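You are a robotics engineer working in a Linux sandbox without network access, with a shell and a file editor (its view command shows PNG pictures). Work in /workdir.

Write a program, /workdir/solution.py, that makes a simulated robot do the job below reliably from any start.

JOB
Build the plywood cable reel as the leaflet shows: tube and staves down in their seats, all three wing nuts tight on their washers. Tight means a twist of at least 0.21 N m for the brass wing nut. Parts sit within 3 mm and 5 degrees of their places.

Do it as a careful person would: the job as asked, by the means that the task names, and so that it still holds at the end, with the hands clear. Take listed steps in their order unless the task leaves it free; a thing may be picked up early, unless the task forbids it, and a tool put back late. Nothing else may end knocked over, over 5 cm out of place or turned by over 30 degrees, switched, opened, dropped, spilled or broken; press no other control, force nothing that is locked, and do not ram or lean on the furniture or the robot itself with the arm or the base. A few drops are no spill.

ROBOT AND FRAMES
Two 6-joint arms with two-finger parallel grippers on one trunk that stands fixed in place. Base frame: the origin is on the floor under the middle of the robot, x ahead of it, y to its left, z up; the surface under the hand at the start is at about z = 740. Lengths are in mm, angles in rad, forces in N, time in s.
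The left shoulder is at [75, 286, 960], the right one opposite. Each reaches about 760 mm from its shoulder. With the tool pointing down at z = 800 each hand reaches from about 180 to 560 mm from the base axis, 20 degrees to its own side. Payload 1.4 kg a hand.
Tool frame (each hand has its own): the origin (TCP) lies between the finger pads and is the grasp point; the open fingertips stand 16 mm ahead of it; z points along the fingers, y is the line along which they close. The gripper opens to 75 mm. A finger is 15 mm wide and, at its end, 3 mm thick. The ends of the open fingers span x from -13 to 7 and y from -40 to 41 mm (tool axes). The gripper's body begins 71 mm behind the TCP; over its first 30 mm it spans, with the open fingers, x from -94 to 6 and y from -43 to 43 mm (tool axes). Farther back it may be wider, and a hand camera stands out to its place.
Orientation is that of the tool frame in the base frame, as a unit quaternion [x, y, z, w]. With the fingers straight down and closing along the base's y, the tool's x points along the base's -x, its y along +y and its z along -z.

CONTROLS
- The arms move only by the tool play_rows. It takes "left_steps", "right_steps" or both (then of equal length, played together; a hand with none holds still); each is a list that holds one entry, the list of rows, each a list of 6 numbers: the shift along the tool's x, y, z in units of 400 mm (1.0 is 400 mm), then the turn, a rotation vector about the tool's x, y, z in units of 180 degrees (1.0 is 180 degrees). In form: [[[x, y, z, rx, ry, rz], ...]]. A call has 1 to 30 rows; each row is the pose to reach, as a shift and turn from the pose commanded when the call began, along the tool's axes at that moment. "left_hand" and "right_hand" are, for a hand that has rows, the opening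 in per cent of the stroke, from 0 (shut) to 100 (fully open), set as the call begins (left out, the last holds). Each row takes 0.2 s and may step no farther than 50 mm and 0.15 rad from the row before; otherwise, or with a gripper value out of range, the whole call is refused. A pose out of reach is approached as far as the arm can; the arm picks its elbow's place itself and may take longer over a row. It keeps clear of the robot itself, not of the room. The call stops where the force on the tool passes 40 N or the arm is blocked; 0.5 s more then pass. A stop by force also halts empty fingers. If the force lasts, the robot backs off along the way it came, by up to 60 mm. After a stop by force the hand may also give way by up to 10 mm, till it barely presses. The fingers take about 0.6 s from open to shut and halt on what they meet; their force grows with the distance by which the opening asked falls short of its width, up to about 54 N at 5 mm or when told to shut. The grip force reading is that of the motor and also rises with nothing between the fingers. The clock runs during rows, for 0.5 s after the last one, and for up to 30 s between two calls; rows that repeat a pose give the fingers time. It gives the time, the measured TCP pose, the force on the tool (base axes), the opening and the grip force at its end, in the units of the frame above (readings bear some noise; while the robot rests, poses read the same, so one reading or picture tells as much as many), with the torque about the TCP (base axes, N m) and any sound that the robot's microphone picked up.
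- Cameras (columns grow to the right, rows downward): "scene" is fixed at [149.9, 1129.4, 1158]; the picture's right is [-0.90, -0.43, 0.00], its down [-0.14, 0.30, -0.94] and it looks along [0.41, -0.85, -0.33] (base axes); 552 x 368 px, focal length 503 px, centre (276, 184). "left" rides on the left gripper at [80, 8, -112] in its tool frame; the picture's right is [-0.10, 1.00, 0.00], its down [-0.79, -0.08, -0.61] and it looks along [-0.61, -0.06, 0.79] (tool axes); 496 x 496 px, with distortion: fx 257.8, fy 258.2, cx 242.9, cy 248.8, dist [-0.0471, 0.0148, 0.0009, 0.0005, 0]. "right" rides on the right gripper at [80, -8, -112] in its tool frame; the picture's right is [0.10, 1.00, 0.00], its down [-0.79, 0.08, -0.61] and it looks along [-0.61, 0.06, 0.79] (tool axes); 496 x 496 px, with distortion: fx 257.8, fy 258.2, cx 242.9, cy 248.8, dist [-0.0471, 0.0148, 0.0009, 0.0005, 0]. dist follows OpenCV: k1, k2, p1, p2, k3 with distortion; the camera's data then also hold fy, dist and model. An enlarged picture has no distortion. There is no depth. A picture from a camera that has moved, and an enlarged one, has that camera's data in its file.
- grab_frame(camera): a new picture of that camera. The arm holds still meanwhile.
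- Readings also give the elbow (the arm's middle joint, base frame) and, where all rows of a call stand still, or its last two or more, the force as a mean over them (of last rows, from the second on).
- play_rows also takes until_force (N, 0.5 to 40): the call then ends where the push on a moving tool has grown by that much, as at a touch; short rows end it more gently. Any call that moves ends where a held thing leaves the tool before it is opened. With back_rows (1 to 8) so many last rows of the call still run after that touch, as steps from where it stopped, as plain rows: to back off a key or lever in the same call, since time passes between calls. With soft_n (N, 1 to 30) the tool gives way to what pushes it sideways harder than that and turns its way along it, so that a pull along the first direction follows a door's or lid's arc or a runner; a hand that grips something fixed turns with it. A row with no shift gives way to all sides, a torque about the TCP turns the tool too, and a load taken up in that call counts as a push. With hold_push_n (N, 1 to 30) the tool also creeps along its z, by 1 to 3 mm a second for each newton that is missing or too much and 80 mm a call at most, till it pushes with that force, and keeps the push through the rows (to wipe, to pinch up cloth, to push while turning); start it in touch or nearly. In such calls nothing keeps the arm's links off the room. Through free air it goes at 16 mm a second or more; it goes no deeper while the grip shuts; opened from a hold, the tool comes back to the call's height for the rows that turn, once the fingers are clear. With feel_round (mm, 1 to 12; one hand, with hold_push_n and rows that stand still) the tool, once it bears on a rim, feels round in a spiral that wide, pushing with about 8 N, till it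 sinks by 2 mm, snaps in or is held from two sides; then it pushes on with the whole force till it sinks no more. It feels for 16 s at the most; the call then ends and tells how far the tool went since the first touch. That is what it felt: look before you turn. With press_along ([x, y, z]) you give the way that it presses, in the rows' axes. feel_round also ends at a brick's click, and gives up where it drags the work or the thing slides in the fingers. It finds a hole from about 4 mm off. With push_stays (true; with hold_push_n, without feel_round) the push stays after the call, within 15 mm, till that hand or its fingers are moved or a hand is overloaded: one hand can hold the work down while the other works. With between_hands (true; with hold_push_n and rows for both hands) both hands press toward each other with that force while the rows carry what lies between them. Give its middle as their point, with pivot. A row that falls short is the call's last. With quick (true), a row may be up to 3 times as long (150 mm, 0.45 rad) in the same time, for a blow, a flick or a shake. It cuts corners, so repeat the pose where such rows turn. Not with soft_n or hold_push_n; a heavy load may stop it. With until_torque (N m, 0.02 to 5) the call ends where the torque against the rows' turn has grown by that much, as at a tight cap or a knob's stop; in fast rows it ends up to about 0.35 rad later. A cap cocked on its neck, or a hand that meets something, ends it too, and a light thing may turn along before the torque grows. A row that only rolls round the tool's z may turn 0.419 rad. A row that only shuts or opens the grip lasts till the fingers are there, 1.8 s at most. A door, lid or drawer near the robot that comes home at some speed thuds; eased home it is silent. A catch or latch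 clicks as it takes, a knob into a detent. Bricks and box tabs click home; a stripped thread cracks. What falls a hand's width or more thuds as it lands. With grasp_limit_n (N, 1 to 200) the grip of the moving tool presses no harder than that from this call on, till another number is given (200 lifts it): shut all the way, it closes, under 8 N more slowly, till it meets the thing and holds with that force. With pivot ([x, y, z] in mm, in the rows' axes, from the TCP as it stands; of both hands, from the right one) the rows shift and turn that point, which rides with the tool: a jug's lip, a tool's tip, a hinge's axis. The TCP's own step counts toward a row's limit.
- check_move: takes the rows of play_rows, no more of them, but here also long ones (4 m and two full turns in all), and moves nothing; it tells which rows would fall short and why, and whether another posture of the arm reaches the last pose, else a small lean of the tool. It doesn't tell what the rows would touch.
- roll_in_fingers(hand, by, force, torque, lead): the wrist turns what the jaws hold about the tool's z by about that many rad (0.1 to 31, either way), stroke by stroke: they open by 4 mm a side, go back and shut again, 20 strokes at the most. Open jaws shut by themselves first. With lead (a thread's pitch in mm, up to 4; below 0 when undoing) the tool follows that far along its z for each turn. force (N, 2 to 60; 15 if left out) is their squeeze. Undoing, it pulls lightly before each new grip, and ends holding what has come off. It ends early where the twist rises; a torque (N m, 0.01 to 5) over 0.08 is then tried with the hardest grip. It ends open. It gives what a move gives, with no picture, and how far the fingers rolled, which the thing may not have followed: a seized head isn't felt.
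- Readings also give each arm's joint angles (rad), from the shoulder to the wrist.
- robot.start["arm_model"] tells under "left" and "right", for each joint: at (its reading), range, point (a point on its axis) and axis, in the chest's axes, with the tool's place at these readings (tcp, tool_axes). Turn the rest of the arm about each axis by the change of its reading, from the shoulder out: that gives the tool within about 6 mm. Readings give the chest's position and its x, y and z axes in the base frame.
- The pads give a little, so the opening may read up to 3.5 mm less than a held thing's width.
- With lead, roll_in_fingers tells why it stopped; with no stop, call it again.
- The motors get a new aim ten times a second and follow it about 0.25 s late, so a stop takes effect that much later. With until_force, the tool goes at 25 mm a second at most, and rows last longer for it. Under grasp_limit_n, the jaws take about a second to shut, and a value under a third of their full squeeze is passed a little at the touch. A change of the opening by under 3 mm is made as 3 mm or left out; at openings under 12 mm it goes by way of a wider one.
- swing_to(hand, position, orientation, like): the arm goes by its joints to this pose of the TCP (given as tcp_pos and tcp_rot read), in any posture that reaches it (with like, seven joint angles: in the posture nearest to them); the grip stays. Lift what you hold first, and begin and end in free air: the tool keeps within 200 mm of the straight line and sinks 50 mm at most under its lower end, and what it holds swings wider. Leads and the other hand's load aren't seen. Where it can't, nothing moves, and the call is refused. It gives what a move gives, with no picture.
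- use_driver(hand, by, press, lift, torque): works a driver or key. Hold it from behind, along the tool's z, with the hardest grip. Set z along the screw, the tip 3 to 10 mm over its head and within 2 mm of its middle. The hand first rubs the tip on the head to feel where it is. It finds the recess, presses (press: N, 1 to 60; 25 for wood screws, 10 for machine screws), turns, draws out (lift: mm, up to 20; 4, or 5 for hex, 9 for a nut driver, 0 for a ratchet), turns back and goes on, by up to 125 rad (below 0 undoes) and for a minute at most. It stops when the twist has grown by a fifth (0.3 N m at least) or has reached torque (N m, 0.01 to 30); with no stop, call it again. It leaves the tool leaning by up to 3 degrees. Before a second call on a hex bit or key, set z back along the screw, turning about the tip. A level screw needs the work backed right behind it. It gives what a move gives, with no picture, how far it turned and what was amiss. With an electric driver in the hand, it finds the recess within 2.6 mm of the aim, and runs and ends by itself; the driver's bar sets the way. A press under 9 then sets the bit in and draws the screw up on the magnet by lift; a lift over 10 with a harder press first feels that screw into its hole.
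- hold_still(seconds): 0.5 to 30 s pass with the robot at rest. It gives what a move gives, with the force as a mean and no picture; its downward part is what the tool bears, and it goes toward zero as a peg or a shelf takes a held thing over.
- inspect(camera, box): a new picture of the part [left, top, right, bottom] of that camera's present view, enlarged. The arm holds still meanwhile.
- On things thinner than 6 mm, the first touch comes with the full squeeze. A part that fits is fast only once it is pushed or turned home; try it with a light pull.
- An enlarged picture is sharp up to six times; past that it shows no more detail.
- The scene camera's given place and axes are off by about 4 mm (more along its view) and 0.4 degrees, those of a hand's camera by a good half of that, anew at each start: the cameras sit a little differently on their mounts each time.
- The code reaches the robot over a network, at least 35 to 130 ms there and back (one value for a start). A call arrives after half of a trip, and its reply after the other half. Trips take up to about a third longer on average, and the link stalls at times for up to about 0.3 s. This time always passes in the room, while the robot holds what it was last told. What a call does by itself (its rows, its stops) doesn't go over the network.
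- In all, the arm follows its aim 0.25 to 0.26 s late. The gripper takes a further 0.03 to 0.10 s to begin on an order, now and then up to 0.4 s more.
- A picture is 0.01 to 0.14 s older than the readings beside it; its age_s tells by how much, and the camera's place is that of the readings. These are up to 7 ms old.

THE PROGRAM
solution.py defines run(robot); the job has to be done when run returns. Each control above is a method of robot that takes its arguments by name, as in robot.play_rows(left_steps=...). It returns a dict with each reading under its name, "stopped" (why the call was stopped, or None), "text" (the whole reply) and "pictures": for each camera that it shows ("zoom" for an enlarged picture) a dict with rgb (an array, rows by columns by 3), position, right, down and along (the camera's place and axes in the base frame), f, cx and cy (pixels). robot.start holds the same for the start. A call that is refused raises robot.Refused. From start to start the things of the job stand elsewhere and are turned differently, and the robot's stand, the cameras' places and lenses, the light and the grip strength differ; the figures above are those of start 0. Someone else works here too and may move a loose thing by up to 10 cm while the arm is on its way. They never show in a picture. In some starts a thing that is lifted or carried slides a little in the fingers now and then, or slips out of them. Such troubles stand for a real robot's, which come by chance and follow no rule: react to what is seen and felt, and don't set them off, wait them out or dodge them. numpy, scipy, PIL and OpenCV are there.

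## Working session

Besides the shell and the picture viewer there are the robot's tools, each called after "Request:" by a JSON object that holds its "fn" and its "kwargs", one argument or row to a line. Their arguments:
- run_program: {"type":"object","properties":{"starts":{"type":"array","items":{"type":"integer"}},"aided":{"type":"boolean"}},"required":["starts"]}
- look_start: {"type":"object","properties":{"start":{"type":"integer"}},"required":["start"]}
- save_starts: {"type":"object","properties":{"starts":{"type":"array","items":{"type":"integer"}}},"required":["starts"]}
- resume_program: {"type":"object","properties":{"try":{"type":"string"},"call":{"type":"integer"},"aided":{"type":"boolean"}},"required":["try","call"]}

Start 0 reads:
t: 0.0
left_tcp_pos: [263.7, 72.8, 992.6]
left_tcp_rot: [0.004, 1.0, 0.002, 0.002]
left_ft_force: [-0.8, 0.9, 0.1]
left_ft_torque: [-0.02, 0.0, 0.0]
left_opening: 75.0
left_grip_force: 0.0
left_joint angles: [0.745, 0.246, 0.0, 1.497, 1.398, 1.576, 0.738]
left_elbow: [122.1, 243.0, 1216.2]
right_tcp_pos: [334.9, -207.4, 955.2]
right_tcp_rot: [-0.002, 1.0, 0.004, -0.002]
right_ft_force: [-0.3, -0.1, -0.3]
right_ft_torque: [0.04, 0.0, -0.01]
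right_opening: 75.0
right_grip_force: 0.1
right_joint angles: [0.278, 0.234, 0.0, 1.662, 1.248, 1.562, 0.276]
right_elbow: [138.1, -278.0, 1217.2]
chest position: [-0.1, 0.2, 960.0]
chest axes: [[1.0, 0.0, 0.0], [0.0, 1.0, 0.0], [0.0, 0.0, 1.0]]
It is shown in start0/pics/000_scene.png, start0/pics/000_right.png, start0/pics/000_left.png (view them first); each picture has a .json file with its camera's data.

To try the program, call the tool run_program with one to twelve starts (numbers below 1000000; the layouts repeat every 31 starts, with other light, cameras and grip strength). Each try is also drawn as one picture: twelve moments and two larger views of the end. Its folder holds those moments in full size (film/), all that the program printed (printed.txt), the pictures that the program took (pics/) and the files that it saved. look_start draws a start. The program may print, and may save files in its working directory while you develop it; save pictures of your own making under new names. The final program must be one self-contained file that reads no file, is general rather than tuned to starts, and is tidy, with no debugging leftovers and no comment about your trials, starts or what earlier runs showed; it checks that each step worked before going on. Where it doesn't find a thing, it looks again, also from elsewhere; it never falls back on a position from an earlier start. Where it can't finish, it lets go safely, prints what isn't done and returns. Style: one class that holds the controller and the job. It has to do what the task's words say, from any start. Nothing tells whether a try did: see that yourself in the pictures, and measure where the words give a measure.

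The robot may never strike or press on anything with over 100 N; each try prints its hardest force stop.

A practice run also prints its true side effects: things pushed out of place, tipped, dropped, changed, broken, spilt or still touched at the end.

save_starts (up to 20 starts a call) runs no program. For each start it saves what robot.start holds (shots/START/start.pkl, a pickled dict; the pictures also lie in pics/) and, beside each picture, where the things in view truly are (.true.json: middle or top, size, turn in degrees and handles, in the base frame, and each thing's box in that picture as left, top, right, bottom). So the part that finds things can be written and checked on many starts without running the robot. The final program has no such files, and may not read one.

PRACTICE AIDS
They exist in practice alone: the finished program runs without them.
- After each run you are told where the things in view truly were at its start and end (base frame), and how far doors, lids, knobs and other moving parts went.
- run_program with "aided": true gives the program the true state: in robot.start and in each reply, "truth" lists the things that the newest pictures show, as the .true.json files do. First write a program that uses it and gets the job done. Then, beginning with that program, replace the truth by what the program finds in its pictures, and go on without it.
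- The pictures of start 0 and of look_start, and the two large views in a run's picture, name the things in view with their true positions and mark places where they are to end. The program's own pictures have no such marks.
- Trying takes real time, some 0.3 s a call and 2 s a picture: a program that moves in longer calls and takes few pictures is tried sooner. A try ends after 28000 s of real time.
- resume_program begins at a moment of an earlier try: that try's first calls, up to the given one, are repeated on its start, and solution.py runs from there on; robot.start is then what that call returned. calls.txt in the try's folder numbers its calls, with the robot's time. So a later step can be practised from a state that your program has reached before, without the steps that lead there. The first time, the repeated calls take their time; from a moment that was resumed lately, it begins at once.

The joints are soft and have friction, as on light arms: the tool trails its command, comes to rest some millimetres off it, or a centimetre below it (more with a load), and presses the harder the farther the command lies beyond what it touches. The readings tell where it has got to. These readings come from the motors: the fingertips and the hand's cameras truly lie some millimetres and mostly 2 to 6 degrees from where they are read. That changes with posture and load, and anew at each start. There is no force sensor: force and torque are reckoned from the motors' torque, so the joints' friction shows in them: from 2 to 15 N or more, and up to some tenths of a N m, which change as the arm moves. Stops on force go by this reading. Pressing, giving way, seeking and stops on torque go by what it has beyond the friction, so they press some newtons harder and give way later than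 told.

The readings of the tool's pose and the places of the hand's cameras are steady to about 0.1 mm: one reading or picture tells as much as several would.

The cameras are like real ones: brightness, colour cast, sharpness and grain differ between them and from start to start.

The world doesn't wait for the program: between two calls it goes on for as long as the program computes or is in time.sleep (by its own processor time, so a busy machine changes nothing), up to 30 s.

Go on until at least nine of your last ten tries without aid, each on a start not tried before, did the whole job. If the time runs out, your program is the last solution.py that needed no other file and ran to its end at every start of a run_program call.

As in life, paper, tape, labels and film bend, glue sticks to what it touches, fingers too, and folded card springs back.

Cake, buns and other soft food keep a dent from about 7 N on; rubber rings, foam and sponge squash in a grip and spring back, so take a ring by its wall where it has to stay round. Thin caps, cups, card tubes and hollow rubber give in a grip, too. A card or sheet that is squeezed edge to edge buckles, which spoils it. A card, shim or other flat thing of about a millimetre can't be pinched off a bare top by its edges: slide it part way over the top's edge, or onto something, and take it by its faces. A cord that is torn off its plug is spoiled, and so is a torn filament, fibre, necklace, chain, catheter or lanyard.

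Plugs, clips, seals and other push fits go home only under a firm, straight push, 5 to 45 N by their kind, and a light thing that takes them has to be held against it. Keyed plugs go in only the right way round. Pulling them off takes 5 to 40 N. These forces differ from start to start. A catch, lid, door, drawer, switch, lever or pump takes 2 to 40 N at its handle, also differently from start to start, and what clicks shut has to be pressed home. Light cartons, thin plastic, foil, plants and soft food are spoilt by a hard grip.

```bash
cd /workdir; ls -laR . | head -50; nproc; free -g; python3 -V
```

```text
.:
total 16
drwxr-xr-x  4 agent agent 4096 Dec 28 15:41 .
drwxr-xr-x 22 root  root  4096 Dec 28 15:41 ..
drwxr-xr-x  2 agent agent 4096 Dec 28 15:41 pics
drwxr-xr-x  3 agent agent 4096 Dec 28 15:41 start0

./pics:
total 8
drwxr-xr-x 2 agent agent 4096 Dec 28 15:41 .
drwxr-xr-x 4 agent agent 4096 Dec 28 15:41 ..

./start0:
total 12
drwxr-xr-x 3 agent agent 4096 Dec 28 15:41 .
drwxr-xr-x 4 agent agent 4096 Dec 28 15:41 ..
drwxr-xr-x 2 agent agent 4096 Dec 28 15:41 pics

./start0/pics:
total 976
drwxr-xr-x 2 agent agent   4096 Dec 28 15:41 .
drwxr-xr-x 3 agent agent   4096 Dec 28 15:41 ..
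-rw-r--r-- 1 agent agent    273 Jan  1  1970 000_left.json
-rw-r--r-- 1 agent agent 286098 Jan  1  1970 000_left.png
-rw-r--r-- 1 agent agent    273 Jan  1  1970 000_right.json
-rw-r--r-- 1 agent agent 363301 Jan  1  1970 000_right.png
-rw-r--r-- 1 agent agent    198 Jan  1  1970 000_scene.json
-rw-r--r-- 1 agent agent 326941 Jan  1  1970 000_scene.png
2
               total        used        free      shared  buff/cache   available
Mem:               3           0           3           0           0           3
Swap:              0           0           0
Python 3.13.15
```

View /workdir/start0/pics/000_scene.png

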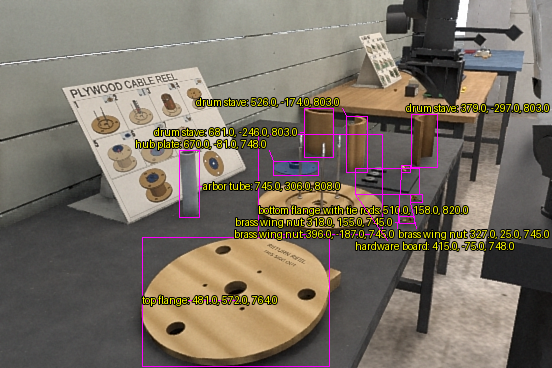

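View /workdir/start0/pics/000_right.png

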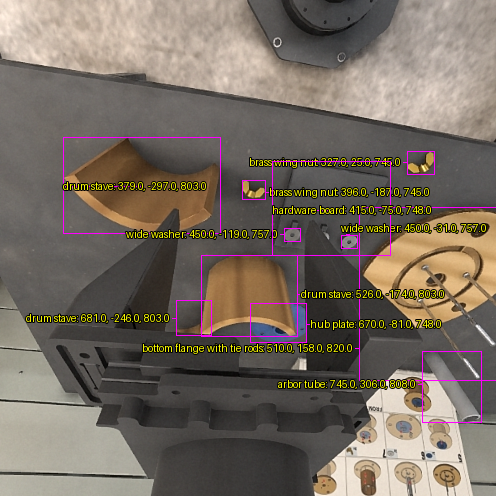

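View /workdir/start0/pics/000_left.png

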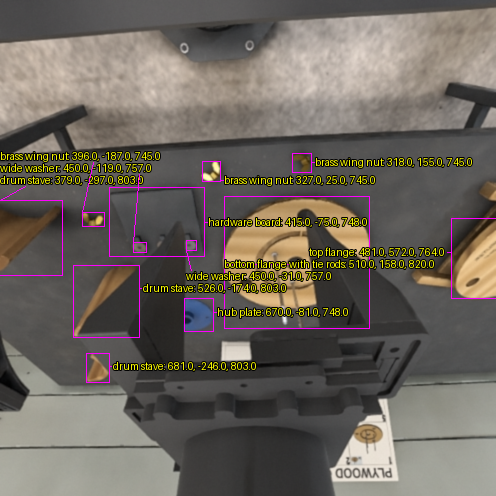

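Request:
{"fn": "save_starts", "kwargs": {
  "starts": [0,1,2,3,4,5,6,7,8,9,10,11,12,13,14,15,16,17,18,19]
}}

```text
shots/0: start.pkl, pics/000_scene.true.json, pics/000_right.true.json, pics/000_left.true.json
shots/1: start.pkl, pics/000_scene.true.json, pics/000_right.true.json, pics/000_left.true.json
shots/2: start.pkl, pics/000_scene.true.json, pics/000_right.true.json, pics/000_left.true.json
shots/3: start.pkl, pics/000_scene.true.json, pics/000_right.true.json, pics/000_left.true.json
shots/4: start.pkl, pics/000_scene.true.json, pics/000_right.true.json, pics/000_left.true.json
shots/5: start.pkl, pics/000_scene.true.json, pics/000_right.true.json, pics/000_left.true.json
shots/6: start.pkl, pics/000_scene.true.json, pics/000_right.true.json, pics/000_left.true.json
shots/7: start.pkl, pics/000_scene.true.json, pics/000_right.true.json, pics/000_left.true.json
shots/8: start.pkl, pics/000_scene.true.json, pics/000_right.true.json, pics/000_left.true.json
shots/9: start.pkl, pics/000_scene.true.json, pics/000_right.true.json, pics/000_left.true.json
shots/10: start.pkl, pics/000_scene.true.json, pics/000_right.true.json, pics/000_left.true.json
shots/11: start.pkl, pics/000_scene.true.json, pics/000_right.true.json, pics/000_left.true.json
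shots/12: start.pkl, pics/000_scene.true.json, pics/000_right.true.json, pics/000_left.true.json
shots/13: start.pkl, pics/000_scene.true.json, pics/000_right.true.json, pics/000_left.true.json
shots/14: start.pkl, pics/000_scene.true.json, pics/000_right.true.json, pics/000_left.true.json
shots/15: start.pkl, pics/000_scene.true.json, pics/000_right.true.json, pics/000_left.true.json
shots/16: start.pkl, pics/000_scene.true.json, pics/000_right.true.json, pics/000_left.true.json
shots/17: start.pkl, pics/000_scene.true.json, pics/000_right.true.json, pics/000_left.true.json
shots/18: start.pkl, pics/000_scene.true.json, pics/000_right.true.json, pics/000_left.true.json
shots/19: start.pkl, pics/000_scene.true.json, pics/000_right.true.json, pics/000_left.true.json
```

```bash
cd /workdir; cat start0/pics/*.json; ls shots shots/0 shots/0/*; cat shots/0/pics/*scene*true.json; pip list 2>/dev/null
```

```text
{"position": [184.1, 80.1, 1104.5], "right": [0.1064, 0.9943, 0.0038], "down": [0.7838, -0.0862, 0.6151], "along": [0.612, -0.0626, -0.7884], "f": 257.8, "cx": 242.9, "cy": 248.8, "fy": 258.2, "dist": [-0.0471, 0.0148, 0.0009, 0.0005, 0], "model": "radial", "age_s": 0.034}{"position": [256.4, -216.0, 1068.0], "right": [-0.0994, 0.995, 0.0077], "down": [0.7897, 0.0742, 0.609], "along": [0.6055, 0.0665, -0.7931], "f": 257.8, "cx": 242.9, "cy": 248.8, "fy": 258.2, "dist": [-0.0471, 0.0148, 0.0009, 0.0005, 0], "model": "radial", "age_s": 0.039}{"position": [149.9, 1129.4, 1158.0], "right": [-0.9006, -0.4347, 0.0], "down": [-0.1448, 0.3001, -0.9429], "along": [0.4098, -0.8491, -0.3332], "f": 502.6, "cx": 276.0, "cy": 184.0, "age_s": 0.078}shots/0/start.pkl

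shots:
0
1
10
11
12
13
14
15
16
17
18
19
2
3
4
5
6
7
8
9

shots/0:
pics
start.pkl

shots/0/pics:
000_left.json
000_left.png
000_left.true.json
000_right.json
000_right.png
000_right.true.json
000_scene.json
000_scene.png
000_scene.true.json
{"time_s": 0.0, "things": [{"name": "bottom flange with tie rods", "centre": [510.0, 158.0, 820.0], "size": [268.0, 268.0, 159.0], "yaw": -94.0, "tilt": 0, "foot_top_z": [740.0, 899.0], "box": [258, 134, 382, 234]}, {"name": "arbor tube", "centre": [745.0, 306.0, 808.0], "size": [32.0, 32.0, 136.0], "yaw": 45.0, "tilt": 0, "foot_top_z": [740.0, 876.0], "box": [179, 150, 199, 217]}, {"name": "drum stave", "centre": [379.0, -297.0, 803.0], "size": [40.0, 125.0, 126.0], "yaw": -9.0, "tilt": 0, "foot_top_z": [740.0, 866.0], "box": [411, 114, 437, 167]}, {"name": "drum stave", "centre": [526.0, -174.0, 803.0], "size": [40.0, 125.0, 126.0], "yaw": -172.0, "tilt": 0, "foot_top_z": [740.0, 866.0], "box": [346, 116, 367, 172]}, {"name": "drum stave", "centre": [681.0, -246.0, 803.0], "size": [40.0, 125.0, 126.0], "yaw": 61.0, "tilt": 0, "foot_top_z": [740.0, 866.0], "box": [304, 108, 333, 157]}, {"name": "top flange", "centre": [481.0, 572.0, 764.0], "size": [268.0, 268.0, 18.0], "yaw": 161.0, "tilt": 9, "foot_top_z": [732.0, 796.0], "box": [142, 237, 329, 366]}, {"name": "hub plate", "centre": [670.0, -81.0, 748.0], "size": [122.0, 124.0, 16.0], "yaw": 108.0, "tilt": 0, "foot_top_z": [740.0, 756.0], "box": [273, 161, 318, 175]}, {"name": "wide washer", "centre": [450.0, -31.0, 757.0], "size": [23.0, 22.0, 2.0], "yaw": -90.0, "tilt": 0, "foot_top_z": [756.0, 758.0]}, {"name": "wide washer", "centre": [450.0, -119.0, 757.0], "size": [23.0, 22.0, 2.0], "yaw": -90.0, "tilt": 0, "foot_top_z": [756.0, 758.0]}, {"name": "brass wing nut", "centre": [318.0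, 155.0, 745.0], "size": [33.0, 14.0, 18.0], "yaw": 37.0, "tilt": 113, "foot_top_z": [735.0, 755.0], "box": [399, 216, 414, 223]}, {"name": "brass wing nut", "centre": [327.0, 25.0, 745.0], "size": [33.0, 14.0, 18.0], "yaw": -46.0, "tilt": 113, "foot_top_z": [735.0, 755.0], "box": [410, 194, 422, 202]}, {"name": "brass wing nut", "centre": [396.0, -187.0, 745.0], "size": [33.0, 14.0, 18.0], "yaw": -107.0, "tilt": 113, "foot_top_z": [735.0, 755.0], "box": [401, 165, 410, 172]}, {"name": "hardware board", "centre": [415.0, -75.0, 748.0], "size": [130.0, 130.0, 16.0], "yaw": -90.0, "tilt": 0, "foot_top_z": [740.0, 756.0], "box": [355, 168, 419, 194]}]}
```

```bash
cd /workdir; python3 -c "
import pickle
s=pickle.load(open('shots/0/start.pkl','rb'))
def show(d,ind=0):
    for k,v in d.items():
        if isinstance(v,dict):
            print(' '*ind,k,':'); show(v,ind+2)
        elif hasattr(v,'shape'): print(' '*ind,k,v.shape,v.dtype, v if v.size<10 else '')
        else: print(' '*ind,k,':',v)
show(s)
"; python3 -m pip list 2>/dev/null; python3 -c "import cv2,scipy,numpy;print(cv2.__version__,scipy.__version__,numpy.__version__)"
```

```text
 stopped : None
 text : t: 0.0
left_tcp_pos: [263.7, 72.8, 992.6]
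left_tcp_rot: [0.004, 1.0, 0.002, 0.002]
left_ft_force: [-0.8, 0.9, 0.1]
left_ft_torque: [-0.02, 0.0, 0.0]
left_opening: 75.0
left_grip_force: 0.0
left_joint angles: [0.745, 0.246, 0.0, 1.497, 1.398, 1.576, 0.738]
left_elbow: [122.1, 243.0, 1216.2]
right_tcp_pos: [334.9, -207.4, 955.2]
right_tcp_rot: [-0.002, 1.0, 0.004, -0.002]
right_ft_force: [-0.3, -0.1, -0.3]
right_ft_torque: [0.04, 0.0, -0.01]
right_opening: 75.0
right_grip_force: 0.1
right_joint angles: [0.278, 0.234, 0.0, 1.662, 1.248, 1.562, 0.276]
right_elbow: [138.1, -278.0, 1217.2]
chest position: [-0.1, 0.2, 960.0]
chest axes: [[1.0, 0.0, 0.0], [0.0, 1.0, 0.0], [0.0, 0.0, 1.0]]
 t : 0.0
 left_tcp_pos : [263.7, 72.8, 992.6]
 left_tcp_rot : [0.004, 1.0, 0.002, 0.002]
 left_ft_force : [-0.8, 0.9, 0.1]
 left_ft_torque : [-0.02, 0.0, 0.0]
 left_opening : 75.0
 left_grip_force : 0.0
 left_joint angles : [0.745, 0.246, 0.0, 1.497, 1.398, 1.576, 0.738]
 left_elbow : [122.1, 243.0, 1216.2]
 right_tcp_pos : [334.9, -207.4, 955.2]
 right_tcp_rot : [-0.002, 1.0, 0.004, -0.002]
 right_ft_force : [-0.3, -0.1, -0.3]
 right_ft_torque : [0.04, 0.0, -0.01]
 right_opening : 75.0
 right_grip_force : 0.1
 right_joint angles : [0.278, 0.234, 0.0, 1.662, 1.248, 1.562, 0.276]
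 right_elbow : [138.1, -278.0, 1217.2]
 chest position : [-0.1, 0.2, 960.0]
 chest axes : [[1.0, 0.0, 0.0], [0.0, 1.0, 0.0], [0.0, 0.0, 1.0]]
 pictures :
   scene :
     position (3,) float64 [ 149.9 1129.4 1158. ]
     right (3,) float64 [-0.9006 -0.4347  0.    ]
     down (3,) float64 [-0.1448  0.3001 -0.9429]
     along (3,) float64 [ 0.4098 -0.8491 -0.3332]
     f : 502.6
     cx : 276.0
     cy : 184.0
     age_s : 0.078
     rgb (368, 552, 3) uint8 
   right :
     position (3,) float64 [ 256.4 -216.  1068. ]
     right (3,) float64 [-0.0994  0.995   0.0077]
     down (3,) float64 [0.7897 0.0742 0.609 ]
     along (3,) float64 [ 0.6055  0.0665 -0.7931]
     f : 257.8
     cx : 242.9
     cy : 248.8
     fy : 258.2
     dist (5,) float64 [-0.0471  0.0148  0.0009  0.0005  0.    ]
     model : radial
     age_s : 0.039
     rgb (496, 496, 3) uint8 
   left :
     position (3,) float64 [ 184.1   80.1 1104.5]
     right (3,) float64 [0.1064 0.9943 0.0038]
     down (3,) float64 [ 0.7838 -0.0862  0.6151]
     along (3,) float64 [ 0.612  -0.0626 -0.7884]
     f : 257.8
     cx : 242.9
     cy : 248.8
     fy : 258.2
     dist (5,) float64 [-0.0471  0.0148  0.0009  0.0005  0.    ]
     model : radial
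     age_s : 0.034
     rgb (496, 496, 3) uint8 
 arm_model :
   left :
     at : [0.74595, 0.24679, 0.0, 1.49662, 1.39783, 1.57656, 0.7381]
     range : [[-2.58309, 3.01942], [-1.53589, 2.05949], [0.0, 0.0], [0.03491, 3.05433], [-1.53589, 1.53589], [0.03491, 3.10669], [-2.05949, 2.05949]]
     point : [[60.0, 300.0, -40.9], [74.7, 286.4, 0.0], [74.7, 286.4, 0.0], [122.0, 242.6, 256.0], [306.9, 71.8, 273.0], [335.9, 45.0, 199.0], [307.0, 72.0, 163.7]]
     axis : [[0.0, 0.0, -1.0], [0.6787, 0.7344, 0.0], [0.0, 0.0, 0.0], [0.6787, 0.7344, 0.0], [0.6787, 0.7344, 0.0], [0.7344, -0.6787, 0.0003], [-0.0041, -0.0041, 1.0]]
     slides : [False, False, False, False, False, False, False]
     tcp : [263.6, 72.9, 32.5]
     tool_axes : [[-1.0, 0.0079, -0.0041], [0.0079, 1.0, 0.0041], [0.0041, 0.0041, -1.0]]
   right :
     at : [0.27838, 0.2337, 0.0, 1.66225, 1.24791, 1.56172, 0.27559]
     range : [[-2.58309, 3.01942], [-1.53589, 2.05949], [0.0, 0.0], [0.03491, 3.05433], [-1.53589, 1.53589], [0.03491, 3.10669], [-2.05949, 2.05949]]
     point : [[60.0, -300.0, -40.9], [79.2, -294.5, 0.0], [79.2, -294.5, 0.0], [138.0, -277.7, 256.8], [379.7, -208.6, 235.4], [417.5, -197.8, 161.3], [379.4, -208.4, 126.1]]
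     axis : [[0.0, 0.0, 1.0], [-0.2747, 0.9615, 0.0], [0.0, 0.0, 0.0], [-0.2747, 0.9615, 0.0], [-0.2747, 0.9615, 0.0], [-0.9615, -0.2747, 0.0023], [-0.0047, 0.008, -1.0]]
     slides : [False, False, False, False, False, False, False]
     tcp : [334.7, -207.5, -4.7]
     tool_axes : [[-1.0, -0.0028, 0.0047], [-0.0028, 1.0, 0.008], [-0.0047, 0.008, -1.0]]
4.12.0 1.16.1 2.3.5
```

Request:
{"fn": "save_starts", "kwargs": {
  "starts": [20,21,22,23,24,25,26,27,28,29,30]
}}

```text
shots/20: start.pkl, pics/000_scene.true.json, pics/000_right.true.json, pics/000_left.true.json
shots/21: start.pkl, pics/000_scene.true.json, pics/000_right.true.json, pics/000_left.true.json
shots/22: start.pkl, pics/000_scene.true.json, pics/000_right.true.json, pics/000_left.true.json
shots/23: start.pkl, pics/000_scene.true.json, pics/000_right.true.json, pics/000_left.true.json
shots/24: start.pkl, pics/000_scene.true.json, pics/000_right.true.json, pics/000_left.true.json
shots/25: start.pkl, pics/000_scene.true.json, pics/000_right.true.json, pics/000_left.true.json
shots/26: start.pkl, pics/000_scene.true.json, pics/000_right.true.json, pics/000_left.true.json
shots/27: start.pkl, pics/000_scene.true.json, pics/000_right.true.json, pics/000_left.true.json
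shots/28: start.pkl, pics/000_scene.true.json, pics/000_right.true.json, pics/000_left.true.json
shots/29: start.pkl, pics/000_scene.true.json, pics/000_right.true.json, pics/000_left.true.json
shots/30: start.pkl, pics/000_scene.true.json, pics/000_right.true.json, pics/000_left.true.json
```

```bash
cd /workdir; mkdir -p v; python3 -c "
import pickle,cv2,numpy as np,json
ims=[]
for i in range(12):
    s=pickle.load(open(f'shots/{i}/start.pkl','rb'))
    im=s['pictures']['scene']['rgb'].copy()
    cv2.putText(im,str(i),(5,20),0,0.7,(255,255,0),2)
    ims.append(im)
    print(i,s['pictures']['scene']['position'],s['pictures']['scene']['along'],s['pictures']['scene']['f'],s['left_tcp_pos'],s['right_tcp_pos'],s['chest position'],s['chest axes'][0])
g=np.vstack([np.hstack(ims[r*3:r*3+3]) for r in range(4)])
cv2.imwrite('v/a.png',g[:,:,::-1])
for i in range(31):
    th={}
    print('---',i)
    seen=[]
    for c in ['scene','left','right']:
        for t in json.load(open(f'shots/{i}/pics/000_{c}.true.json'))['things']:
            k=(t['name'],tuple(t['centre']))
            if k not in [x[0] for x in seen]: seen.append((k,t))
    seen.sort(key=lambda x:x[0])
    print('; '.join(f\"{t['name'][:8]} {t['centre'][0]:.0f},{t['centre'][1]:.0f},{t['centre'][2]:.0f} y{t['yaw']:.0f} t{t['tilt']}\" for k,t in seen))
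"
```

```text
0 [ 149.9 1129.4 1158. ] [ 0.4098 -0.8491 -0.3332] 502.6 [263.7, 72.8, 992.6] [334.9, -207.4, 955.2] [-0.1, 0.2, 960.0] [1.0, 0.0, 0.0]
1 [-129.8 1371.6 1212.2] [ 0.4677 -0.8405 -0.2736] 505.5 [254.5, 91.5, 1004.3] [255.4, -89.9, 1016.4] [0.1, 0.1, 959.9] [1.0, 0.0, 0.0]
2 [ 137.4 1164.3 1088.9] [ 0.3852 -0.892  -0.2364] 505.5 [312.2, 111.9, 956.1] [301.3, -138.4, 955.7] [-0.1, -0.1, 960.0] [1.0, 0.0, 0.0]
3 [ 124.1 -609.5 1286.1] [ 0.3552  0.7703 -0.5296] 471.0 [341.3, 196.7, 955.6] [262.1, -65.1, 1005.7] [-0.1, -0.0, 960.1] [1.0, 0.0, 0.0]
4 [ 230.5 -765.6 1188.2] [ 0.2905  0.8753 -0.3866] 505.5 [312.4, 113.6, 995.6] [350.1, -180.5, 955.4] [-0.1, -0.0, 960.1] [1.0, 0.0, 0.0]
5 [ 141.3 1002.9 1323.5] [ 0.3514 -0.792  -0.4993] 432.7 [299.2, 147.3, 1006.1] [321.1, -525.3, 959.2] [0.1, -0.1, 960.0] [1.0, 0.0, 0.0]
6 [  -4.6 -648.9 1290.1] [ 0.509   0.6827 -0.5242] 495.0 [356.8, 171.5, 956.7] [248.6, -110.6, 1019.3] [0.1, -0.0, 960.1] [1.0, 0.0, 0.0]
7 [ 132.2 1083.1 1304.4] [ 0.3768 -0.7984 -0.4696] 485.5 [310.8, 127.2, 989.9] [356.4, -165.3, 955.8] [-0.1, -0.0, 960.0] [1.0, 0.0, 0.0]
8 [  32.4 1000.1 1098.1] [ 0.5136 -0.8197 -0.2536] 501.7 [325.4, 81.5, 956.9] [287.8, -166.5, 1005.6] [-0.0, 0.1, 959.9] [1.0, 0.0, 0.0]
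9 [ -123.2 -1010.4  1239.9] [ 0.5     0.8044 -0.3209] 505.5 [277.1, 441.4, 991.4] [354.8, -229.6, 956.3] [0.0, -0.1, 960.1] [1.0, 0.0, 0.0]
10 [ 201.6 1098.5 1075.9] [ 0.3068 -0.9181 -0.251 ] 505.5 [300.6, 142.8, 1009.9] [317.5, -529.7, 958.4] [0.1, 0.0, 960.0] [1.0, 0.0, 0.0]
11 [ 100.5 1265.9 1101.4] [ 0.4793 -0.8376 -0.2622] 467.7 [299.1, 150.0, 990.7] [303.8, -136.8, 955.8] [0.1, -0.0, 960.1] [1.0, 0.0, 0.0]
--- 0
arbor tu 745,306,808 y45 t0; bottom f 510,158,820 y-94 t0; brass wi 318,155,745 y37 t113; brass wi 327,25,745 y-46 t113; brass wi 396,-187,745 y-107 t113; drum sta 379,-297,803 y-9 t0; drum sta 526,-174,803 y-172 t0; drum sta 681,-246,803 y61 t0; hardware 415,-75,748 y-90 t0; hub plat 670,-81,748 y108 t0; top flan 481,572,764 y161 t9; wide was 450,-119,757 y-90 t0; wide was 450,-31,757 y-90 t0
--- 1
arbor tu 599,383,808 y141 t0; bottom f 487,203,820 y90 t0; brass wi 333,132,745 y81 t113; brass wi 358,-167,745 y96 t113; brass wi 494,-93,745 y113 t113; drum sta 318,-300,803 y-173 t0; drum sta 447,-316,803 y30 t0; drum sta 548,-256,803 y-1 t0; hardware 369,-40,748 y-101 t0; hub plat 603,-90,748 y-92 t0; top flan 392,563,763 y-172 t9; wide was 394,-90,757 y-101 t0; wide was 403,-47,757 y-101 t0; wide was 412,-4,757 y-101 t0
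--- 2
arbor tu 655,444,808 y-86 t0; bottom f 517,209,820 y-91 t0; brass wi 459,-161,745 y1 t113; brass wi 508,15,745 y130 t113; brass wi 540,-133,745 y88 t113; drum sta 319,-189,803 y177 t0; drum sta 416,-269,803 y-19 t0; drum sta 598,-256,803 y-113 t0; flange r 437,484,752 y-89 t0; hardware 348,-19,748 y-84 t0; hub plat 604,-15,748 y-94 t0; top flan 434,553,766 y146 t10; wide was 378,29,757 y-84 t0; wide was 383,-15,757 y-84 t0; wide was 388,-59,757 y-84 t0
--- 3
arbor tu 650,469,808 y-54 t0; bottom f 487,263,820 y-89 t0; brass wi 315,381,745 y-7 t113; brass wi 478,21,745 y45 t113; brass wi 686,194,745 y-28 t113; drum sta 353,-228,803 y90 t0; drum sta 425,-103,803 y-81 t0; drum sta 598,-148,803 y-65 t0; flange r 432,518,752 y-67 t0; hardware 338,19,748 y-95 t0; hub plat 599,3,748 y-166 t0; top flan 394,598,764 y-65 t9; wide was 369,-28,757 y-95 t0; wide was 373,16,757 y-95 t0; wide was 377,60,757 y-95 t0
--- 4
arbor tu 722,321,808 y149 t0; bottom f 521,208,820 y-92 t0; brass wi 324,83,745 y-106 t113; brass wi 337,-20,745 y-125 t113; brass wi 566,-199,745 y-100 t113; drum sta 353,-242,803 y-174 t0; drum sta 465,-264,803 y21 t0; drum sta 656,-222,803 y-33 t0; hardware 450,-19,748 y-86 t0; hub plat 613,-52,748 y-97 t0; top flan 556,589,768 y37 t0; wide was 482,28,757 y-86 t0; wide was 485,-16,757 y-86 t0
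--- 5
arbor tu 617,435,808 y78 t0; bottom f 507,196,820 y92 t0; brass wi 296,-185,745 y68 t113; brass wi 320,-227,745 y176 t113; brass wi 550,-132,745 y-138 t113; drum sta 399,-207,803 y23 t0; drum sta 488,-177,803 y6 t0; drum sta 615,-236,803 y61 t0; hardware 395,-30,748 y-92 t0; hub plat 612,-39,748 y-94 t0; top flan 446,535,768 y-91 t0; wide was 428,-76,757 y-92 t0; wide was 430,-32,757 y-92 t0; wide was 431,12,757 y-92 t0
--- 6
arbor tu 607,238,808 y-102 t0; bottom f 430,224,820 y-87 t0; brass wi 223,-126,745 y-115 t113; brass wi 246,22,745 y11 t113; brass wi 572,-122,745 y-46 t113; drum sta 293,-270,803 y-143 t0; drum sta 386,-182,803 y0 t0; drum sta 564,-226,803 y102 t0; flange r 457,496,752 y-79 t0; hardware 354,-30,748 y-94 t0; hub plat 517,5,748 y178 t0; top flan 437,551,768 y79 t0; wide was 386,-76,757 y-94 t0; wide was 389,-32,757 y-94 t0; wide was 391,12,757 y-94 t0
--- 7
arbor tu 699,236,808 y-97 t0; bottom f 491,184,820 y-92 t0; brass wi 259,-135,745 y-36 t113; brass wi 298,128,745 y178 t113; brass wi 313,192,745 y-100 t113; drum sta 333,-247,803 y111 t0; drum sta 470,-277,803 y-13 t0; drum sta 592,-280,803 y-20 t0; flange r 407,492,752 y-96 t0; hardware 376,-72,748 y-81 t0; hub plat 616,-98,748 y33 t0; top flan 437,558,767 y-32 t10; wide was 404,-23,757 y-81 t0; wide was 411,-67,757 y-81 t0; wide was 417,-110,757 y-81 t0
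--- 8
arbor tu 730,-50,808 y169 t0; bottom f 476,170,820 y-79 t0; brass wi 331,-111,745 y67 t113; brass wi 403,-103,753 y-145 t113; brass wi 504,-169,745 y-176 t113; drum sta 390,-225,803 y-160 t0; drum sta 522,-267,803 y-4 t0; drum sta 651,-311,803 y171 t0; flange r 470,453,752 y-101 t0; hardware 415,-75,748 y-90 t0; hub plat 605,-81,748 y-84 t0; top flan 474,501,768 y-91 t0; wide was 450,-119,757 y-90 t0; wide was 450,-75,757 y-90 t0; wide was 450,-31,757 y-90 t0
--- 9
arbor tu 619,358,808 y120 t0; bottom f 536,160,820 y2 t0; brass wi 336,-328,745 y-117 t113; brass wi 338,-192,745 y178 t113; brass wi 372,35,745 y72 t113; drum sta 433,-313,803 y-153 t0; drum sta 452,-198,803 y90 t0; drum sta 720,-249,803 y-87 t0; flange r 428,472,752 y-101 t0; hardware 405,-75,748 y-94 t0; hub plat 628,-94,748 y154 t0; top flan 423,528,768 y96 t0; wide was 437,-122,757 y-94 t0; wide was 439,-78,757 y-94 t0; wide was 442,-34,757 y-94 t0
--- 10
arbor tu 592,414,808 y-176 t0; bottom f 525,200,820 y-90 t0; brass wi 346,85,745 y-126 t113; brass wi 358,-68,753 y43 t113; brass wi 566,-190,745 y36 t113; drum sta 368,-210,803 y-173 t0; drum sta 470,-192,803 y0 t0; drum sta 597,-268,803 y122 t0; hardware 413,-28,748 y-92 t0; hub plat 716,-49,748 y113 t0; top flan 400,526,768 y83 t0; wide was 446,-73,757 y-92 t0; wide was 448,-29,757 y-92 t0; wide was 449,15,757 y-92 t0
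--- 11
arbor tu 690,130,808 y-83 t0; bottom f 498,285,820 y-86 t0; brass wi 312,22,745 y162 t113; brass wi 361,-93,745 y-38 t113; brass wi 582,98,745 y73 t113; drum sta 395,-234,803 y150 t0; drum sta 527,-237,803 y-29 t0; drum sta 732,-212,803 y172 t0; hardware 415,25,748 y-90 t0; hub plat 615,-27,748 y-35 t0; top flan 520,679,763 y42 t9; wide was 450,-19,757 y-90 t0; wide was 450,25,757 y-90 t0; wide was 450,69,757 y-90 t0
--- 12
arbor tu 645,195,808 y111 t0; bottom f 550,-3,820 y3 t0; brass wi 331,-303,746 y119 t91; brass wi 331,-96,745 y111 t113; brass wi 458,-273,745 y-36 t113; drum sta 262,-182,803 y-179 t0; drum sta 453,-390,803 y8 t0; drum sta 703,-313,803 y-83 t0; flange r 372,263,752 y-97 t0; hardware 365,-225,748 y-90 t0; hub plat 560,-225,748 y-90 t0; top flan 406,342,764 y-34 t9; wide was 400,-269,757 y-90 t0; wide was 400,-225,757 y-90 t0; wide was 400,-181,757 y-90 t0
--- 13
arbor tu 643,414,808 y-153 t0; bottom f 491,210,820 y86 t0; brass wi 264,211,745 y-105 t113; brass wi 295,99,745 y161 t113; brass wi 321,-260,745 y-31 t113; drum sta 249,-194,803 y-13 t0; drum sta 435,-190,803 y59 t0; drum sta 582,-193,803 y60 t0; hardware 328,-35,748 y-87 t0; hub plat 572,-22,748 y-91 t0; top flan 383,517,768 y-96 t0; wide was 360,11,757 y-87 t0; wide was 362,-33,757 y-87 t0; wide was 365,-77,757 y-87 t0
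--- 14
arbor tu 781,490,808 y74 t0; bottom f 575,243,820 y-91 t0; brass wi 386,297,745 y17 t113; brass wi 392,371,745 y-58 t113; brass wi 434,-57,753 y-154 t113; drum sta 408,-204,803 y-12 t0; drum sta 516,-190,803 y-134 t0; drum sta 711,-128,803 y84 t0; hardware 453,-24,748 y-89 t0; hub plat 641,2,748 y-153 t0; top flan 567,607,768 y-103 t0; wide was 487,20,757 y-89 t0; wide was 488,-68,757 y-89 t0; wide was 488,-24,757 y-89 t0
--- 15
arbor tu 392,417,808 y-127 t0; bottom f 474,194,820 y-180 t0; brass wi 224,-94,745 y-136 t113; brass wi 281,116,745 y-158 t113; brass wi 477,-53,745 y93 t113; drum sta 278,-222,803 y-102 t0; drum sta 434,-292,803 y-88 t0; drum sta 541,-196,803 y116 t0; hardware 356,-88,748 y-105 t0; hub plat 585,-15,748 y89 t0; top flan 329,641,762 y71 t8; wide was 378,-140,757 y-105 t0; wide was 390,-97,757 y-105 t0; wide was 401,-55,757 y-105 t0
--- 16
arbor tu 704,237,808 y65 t0; bottom f 491,247,820 y-88 t0; brass wi 279,-135,745 y-123 t113; brass wi 533,-175,745 y-73 t113; brass wi 678,100,745 y-115 t113; drum sta 350,-195,803 y178 t0; drum sta 455,-228,803 y-12 t0; drum sta 691,-188,803 y68 t0; flange r 447,476,752 y-90 t0; hardware 370,-25,748 y-99 t0; hub plat 547,11,748 y-72 t0; top flan 437,574,762 y15 t8; wide was 398,-74,757 y-99 t0; wide was 404,-30,757 y-99 t0; wide was 411,13,757 y-99 t0
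--- 17
arbor tu 741,93,808 y159 t0; bottom f 517,119,820 y-80 t0; brass wi 339,-271,745 y109 t113; brass wi 385,-190,753 y101 t113; brass wi 492,-169,745 y43 t113; drum sta 426,-290,803 y179 t0; drum sta 496,-269,803 y1 t0; drum sta 646,-396,803 y180 t0; hardware 379,-138,748 y-87 t0; hub plat 611,-141,748 y-166 t0; top flan 592,535,763 y-150 t8; wide was 412,-93,757 y-87 t0; wide was 414,-137,757 y-87 t0; wide was 416,-181,757 y-87 t0
--- 18
arbor tu 691,219,808 y155 t0; bottom f 407,235,820 y-170 t0; brass wi 341,-145,745 y99 t113; brass wi 420,-185,745 y178 t113; brass wi 531,-164,745 y-154 t113; drum sta 309,-262,803 y-152 t0; drum sta 540,-285,803 y144 t0; drum sta 668,18,803 y3 t0; hardware 354,-9,748 y-83 t0; hub plat 544,-41,748 y-105 t0; top flan 475,612,765 y122 t9; wide was 384,38,757 y-83 t0; wide was 389,-5,757 y-83 t0; wide was 395,-49,757 y-83 t0
--- 19
arbor tu 684,176,808 y-90 t0; bottom f 473,249,820 y-88 t0; brass wi 272,58,745 y22 t113; brass wi 277,314,745 y-102 t113; brass wi 386,-331,745 y-27 t113; drum sta 483,-122,803 y-83 t0; drum sta 528,-297,803 y-72 t0; drum sta 657,-125,803 y63 t0; hardware 369,-4,748 y-87 t0; hub plat 534,27,748 y-91 t0; top flan 470,595,764 y-132 t9; wide was 402,42,757 y-87 t0; wide was 404,-2,757 y-87 t0; wide was 407,-46,757 y-87 t0
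--- 20
arbor tu 649,292,808 y-135 t0; bottom f 460,209,820 y2 t0; brass wi 434,-166,745 y153 t113; brass wi 478,-89,745 y-153 t113; brass wi 501,-150,745 y13 t113; drum sta 339,-207,803 y21 t0; drum sta 512,-305,803 y9 t0; drum sta 649,-257,803 y5 t0; hardware 354,-42,748 y-82 t0; hub plat 585,-16,748 y82 t0; top flan 486,539,768 y-82 t0; wide was 383,6,757 y-82 t0; wide was 389,-38,757 y-82 t0; wide was 395,-81,757 y-82 t0
--- 21
arbor tu 729,330,808 y23 t0; bottom f 516,275,820 y-98 t0; brass wi 324,-29,749 y114 t0; brass wi 333,189,745 y46 t113; brass wi 506,26,745 y174 t113; drum sta 383,-150,803 y-69 t0; drum sta 502,-128,803 y12 t0; drum sta 617,-185,803 y58 t0; hardware 402,26,748 y-93 t0; hub plat 646,11,748 y-54 t0; top flan 597,631,764 y-175 t9; wide was 435,-19,757 y-93 t0; wide was 437,25,757 y-93 t0; wide was 439,68,757 y-93 t0
--- 22
arbor tu 681,115,808 y149 t0; bottom f 497,183,820 y-96 t0; brass wi 320,144,745 y127 t113; brass wi 344,-63,745 y120 t113; brass wi 353,-214,745 y-115 t113; drum sta 397,-331,803 y-16 t0; drum sta 472,-191,803 y-78 t0; drum sta 679,-243,803 y-111 t0; flange r 447,504,752 y-98 t0; hardware 444,-66,748 y-85 t0; hub plat 658,-92,748 y-175 t0; top flan 440,580,766 y145 t10; wide was 475,-19,757 y-85 t0; wide was 479,-63,757 y-85 t0; wide was 483,-107,757 y-85 t0
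--- 23
arbor tu 636,405,808 y71 t0; bottom f 506,208,820 y-93 t0; brass wi 281,115,745 y64 t113; brass wi 475,-20,745 y-172 t113; brass wi 485,-74,745 y112 t113; drum sta 306,-196,803 y8 t0; drum sta 428,-215,803 y-119 t0; drum sta 595,-228,803 y95 t0; flange r 386,482,752 y-96 t0; hardware 365,-25,748 y-90 t0; hub plat 592,-45,748 y5 t0; top flan 408,557,765 y-167 t10; wide was 400,-69,757 y-90 t0; wide was 400,-25,757 y-90 t0; wide was 400,19,757 y-90 t0
--- 24
arbor tu 731,408,808 y126 t0; bottom f 537,257,820 y-84 t0; brass wi 321,138,745 y-112 t113; brass wi 336,14,749 y139 t0; brass wi 523,-12,745 y31 t113; drum sta 352,-219,803 y5 t0; drum sta 458,-129,803 y48 t0; drum sta 657,-179,803 y-119 t0; hardware 413,9,748 y-90 t0; hub plat 651,-13,748 y-59 t0; top flan 495,578,768 y-98 t0; wide was 447,-35,757 y-90 t0; wide was 448,9,757 y-90 t0; wide was 448,53,757 y-90 t0
--- 25
arbor tu 640,483,808 y-126 t0; bottom f 484,292,820 y-85 t0; brass wi 269,88,749 y-150 t161; brass wi 295,190,745 y49 t113; brass wi 308,138,745 y97 t113; drum sta 336,-218,803 y-175 t0; drum sta 415,-179,803 y-17 t0; drum sta 549,-161,803 y101 t0; flange r 391,563,752 y-91 t0; hardware 332,25,748 y-89 t0; hub plat 562,-18,748 y-67 t0; top flan 407,624,768 y100 t11; wide was 366,70,757 y-89 t0; wide was 367,26,757 y-89 t0; wide was 368,-18,757 y-89 t0
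--- 26
arbor tu 632,237,808 y-10 t0; bottom f 391,218,820 y-94 t0; brass wi 410,-43,745 y156 t113; brass wi 442,-213,745 y172 t113; brass wi 464,-143,745 y-25 t113; drum sta 284,-225,803 y42 t0; drum sta 386,-182,803 y0 t0; drum sta 590,-233,803 y-123 t0; flange r 480,547,752 y-64 t0; hardware 300,-23,748 y-78 t0; hub plat 509,-25,748 y-91 t0; top flan 459,599,768 y-167 t0; wide was 325,27,757 y-78 t0; wide was 334,-16,757 y-78 t0; wide was 343,-59,757 y-78 t0
--- 27
arbor tu 686,160,808 y-17 t0; bottom f 502,247,820 y-90 t0; brass wi 343,-122,745 y52 t113; brass wi 431,-125,745 y-3 t113; brass wi 539,-120,745 y-45 t113; drum sta 382,-236,803 y-167 t0; drum sta 532,-257,803 y173 t0; drum sta 682,-178,803 y-29 t0; hardware 413,27,748 y-93 t0; hub plat 597,6,748 y-82 t0; top flan 505,613,767 y-138 t10; wide was 446,-19,757 y-93 t0; wide was 448,25,757 y-93 t0; wide was 451,69,757 y-93 t0
--- 28
arbor tu 707,217,808 y-74 t0; bottom f 489,217,820 y-1 t0; brass wi 359,56,745 y-178 t113; brass wi 426,38,745 y173 t113; brass wi 556,48,745 y145 t113; drum sta 372,-230,803 y58 t0; drum sta 522,-283,803 y-179 t0; drum sta 638,-244,803 y33 t0; hardware 392,-62,748 y-104 t0; hub plat 708,-94,748 y89 t0; top flan 578,572,765 y-106 t9; wide was 415,-113,757 y-104 t0; wide was 426,-71,757 y-104 t0; wide was 437,-28,757 y-104 t0
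--- 29
arbor tu 669,2,808 y88 t0; bottom f 475,100,820 y-90 t0; brass wi 310,93,745 y67 t113; brass wi 358,-242,745 y102 t113; brass wi 377,-337,745 y-86 t113; drum sta 268,-170,803 y-176 t0; drum sta 436,-282,803 y0 t0; drum sta 520,-231,803 y-160 t0; flange r 505,433,752 y-102 t0; hardware 376,-126,748 y-94 t0; hub plat 665,-246,748 y99 t0; top flan 520,449,768 y7 t0; wide was 408,-172,757 y-94 t0; wide was 411,-128,757 y-94 t0; wide was 414,-84,757 y-94 t0
--- 30
arbor tu 722,282,808 y58 t0; bottom f 535,266,820 y-88 t0; brass wi 340,252,745 y74 t113; brass wi 346,-274,745 y26 t113; brass wi 388,-168,745 y-129 t113; drum sta 471,-220,803 y-9 t0; drum sta 501,-92,803 y98 t0; drum sta 694,-199,803 y43 t0; hardware 408,27,748 y-90 t0; hub plat 664,-4,748 y-71 t0; top flan 430,583,768 y-11 t0; wide was 443,-17,757 y-90 t0; wide was 443,27,757 y-90 t0; wide was 443,71,757 y-90 t0
```

View /workdir/v/a.png

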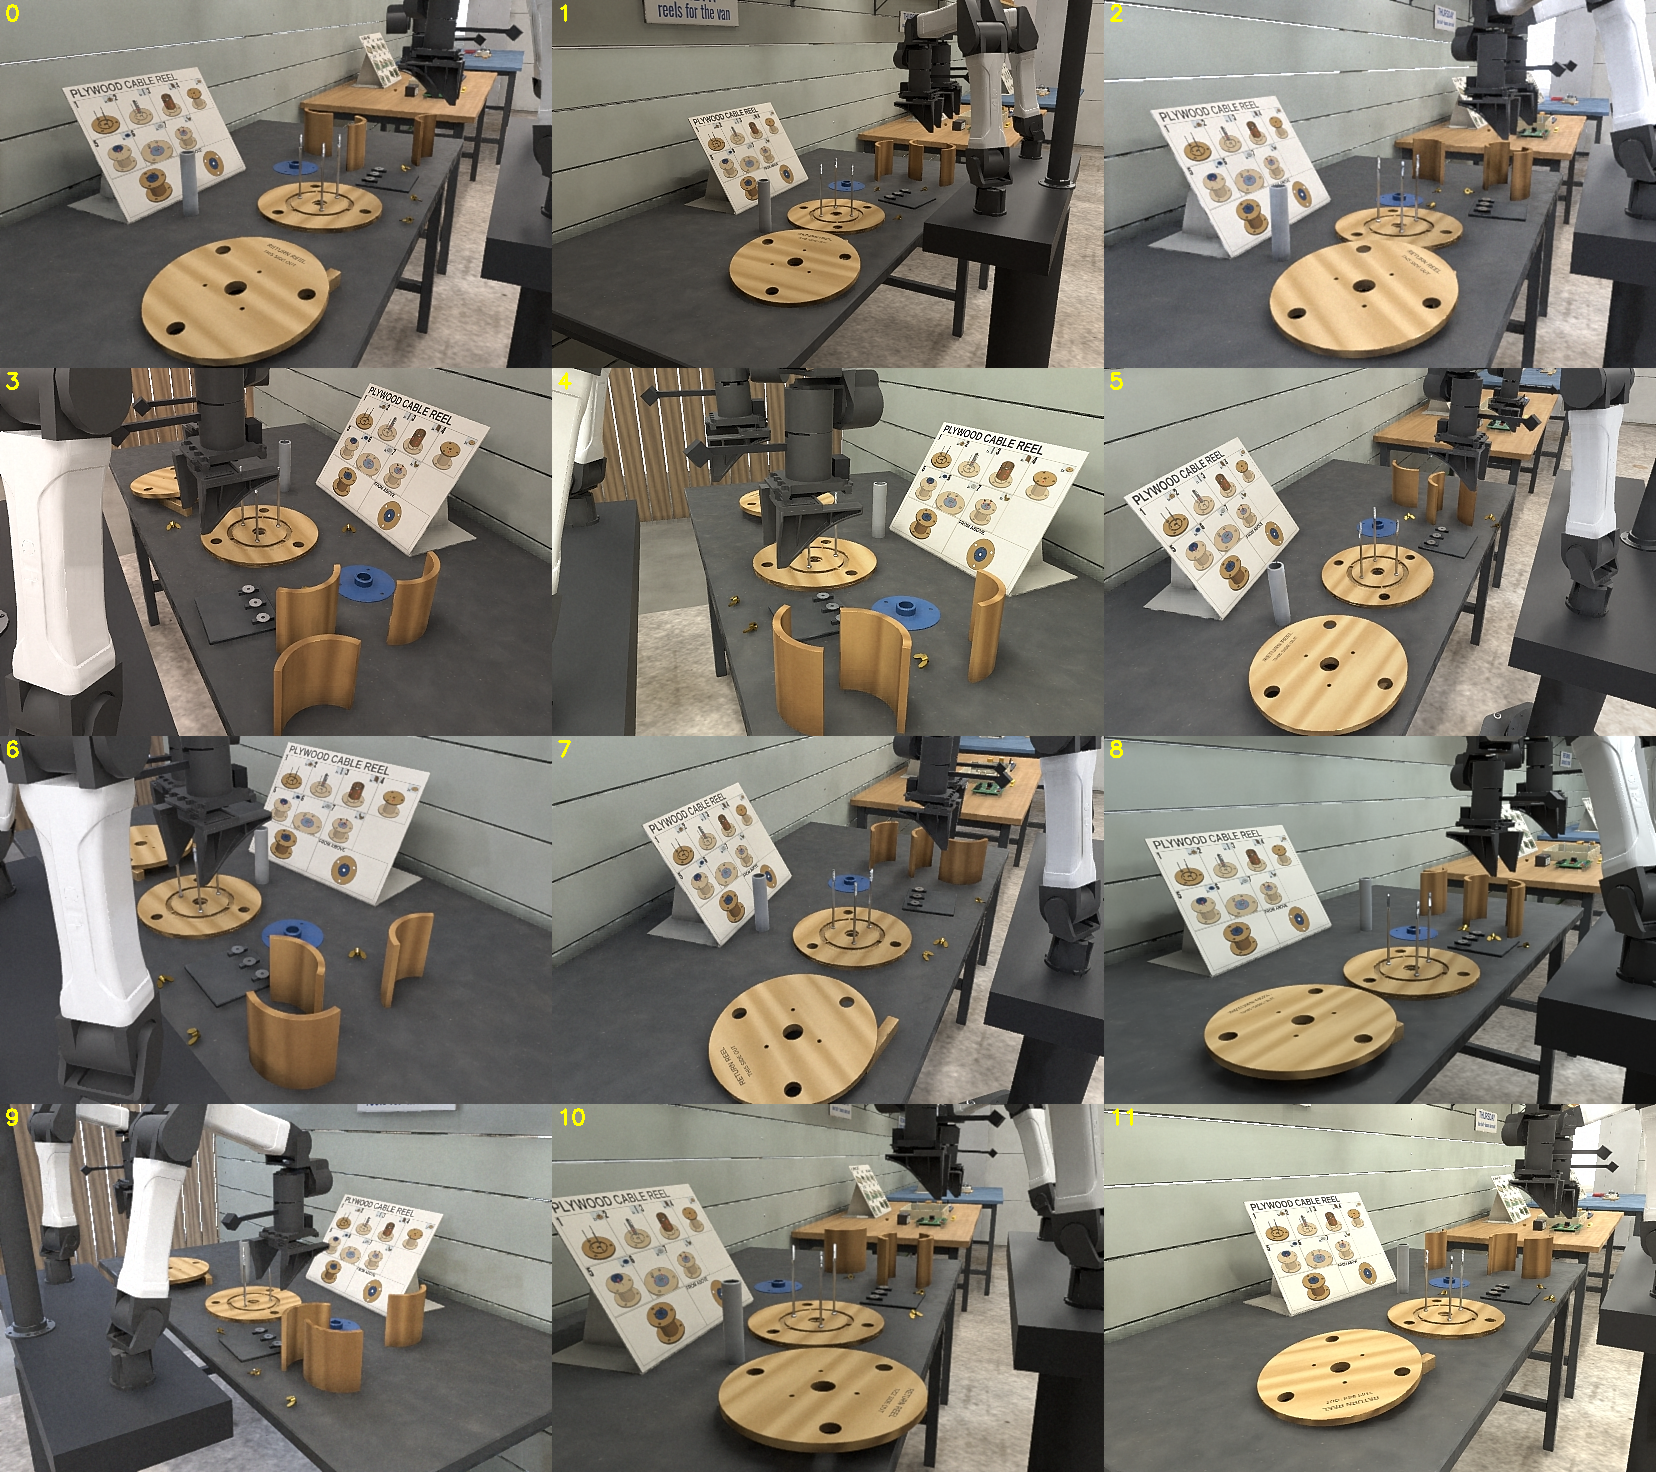

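```bash
cd /workdir; cat > solution.py <<'EOF'
def run(robot):
    r=robot.inspect(camera="scene", box=[380,50,552,200])
    print(r["text"])
    print(r.keys(), r["pictures"]["zoom"].keys(), r["pictures"]["zoom"]["rgb"].shape)
    for b in ([385,55,475,130],[440,65,530,140],[375,100,465,175],[430,125,520,200],[190,130,330,240],[160,200,300,300],[300,200,400,290]):
        r=robot.inspect(camera="scene", box=b)
        print(r["pictures"]["zoom"]["rgb"].shape, r["pictures"]["zoom"]["f"], r["t"] if "t" in r else None)
    print(robot.start.get("truth"))
    print(dir(robot))
EOF
```

```text
(no output)
```

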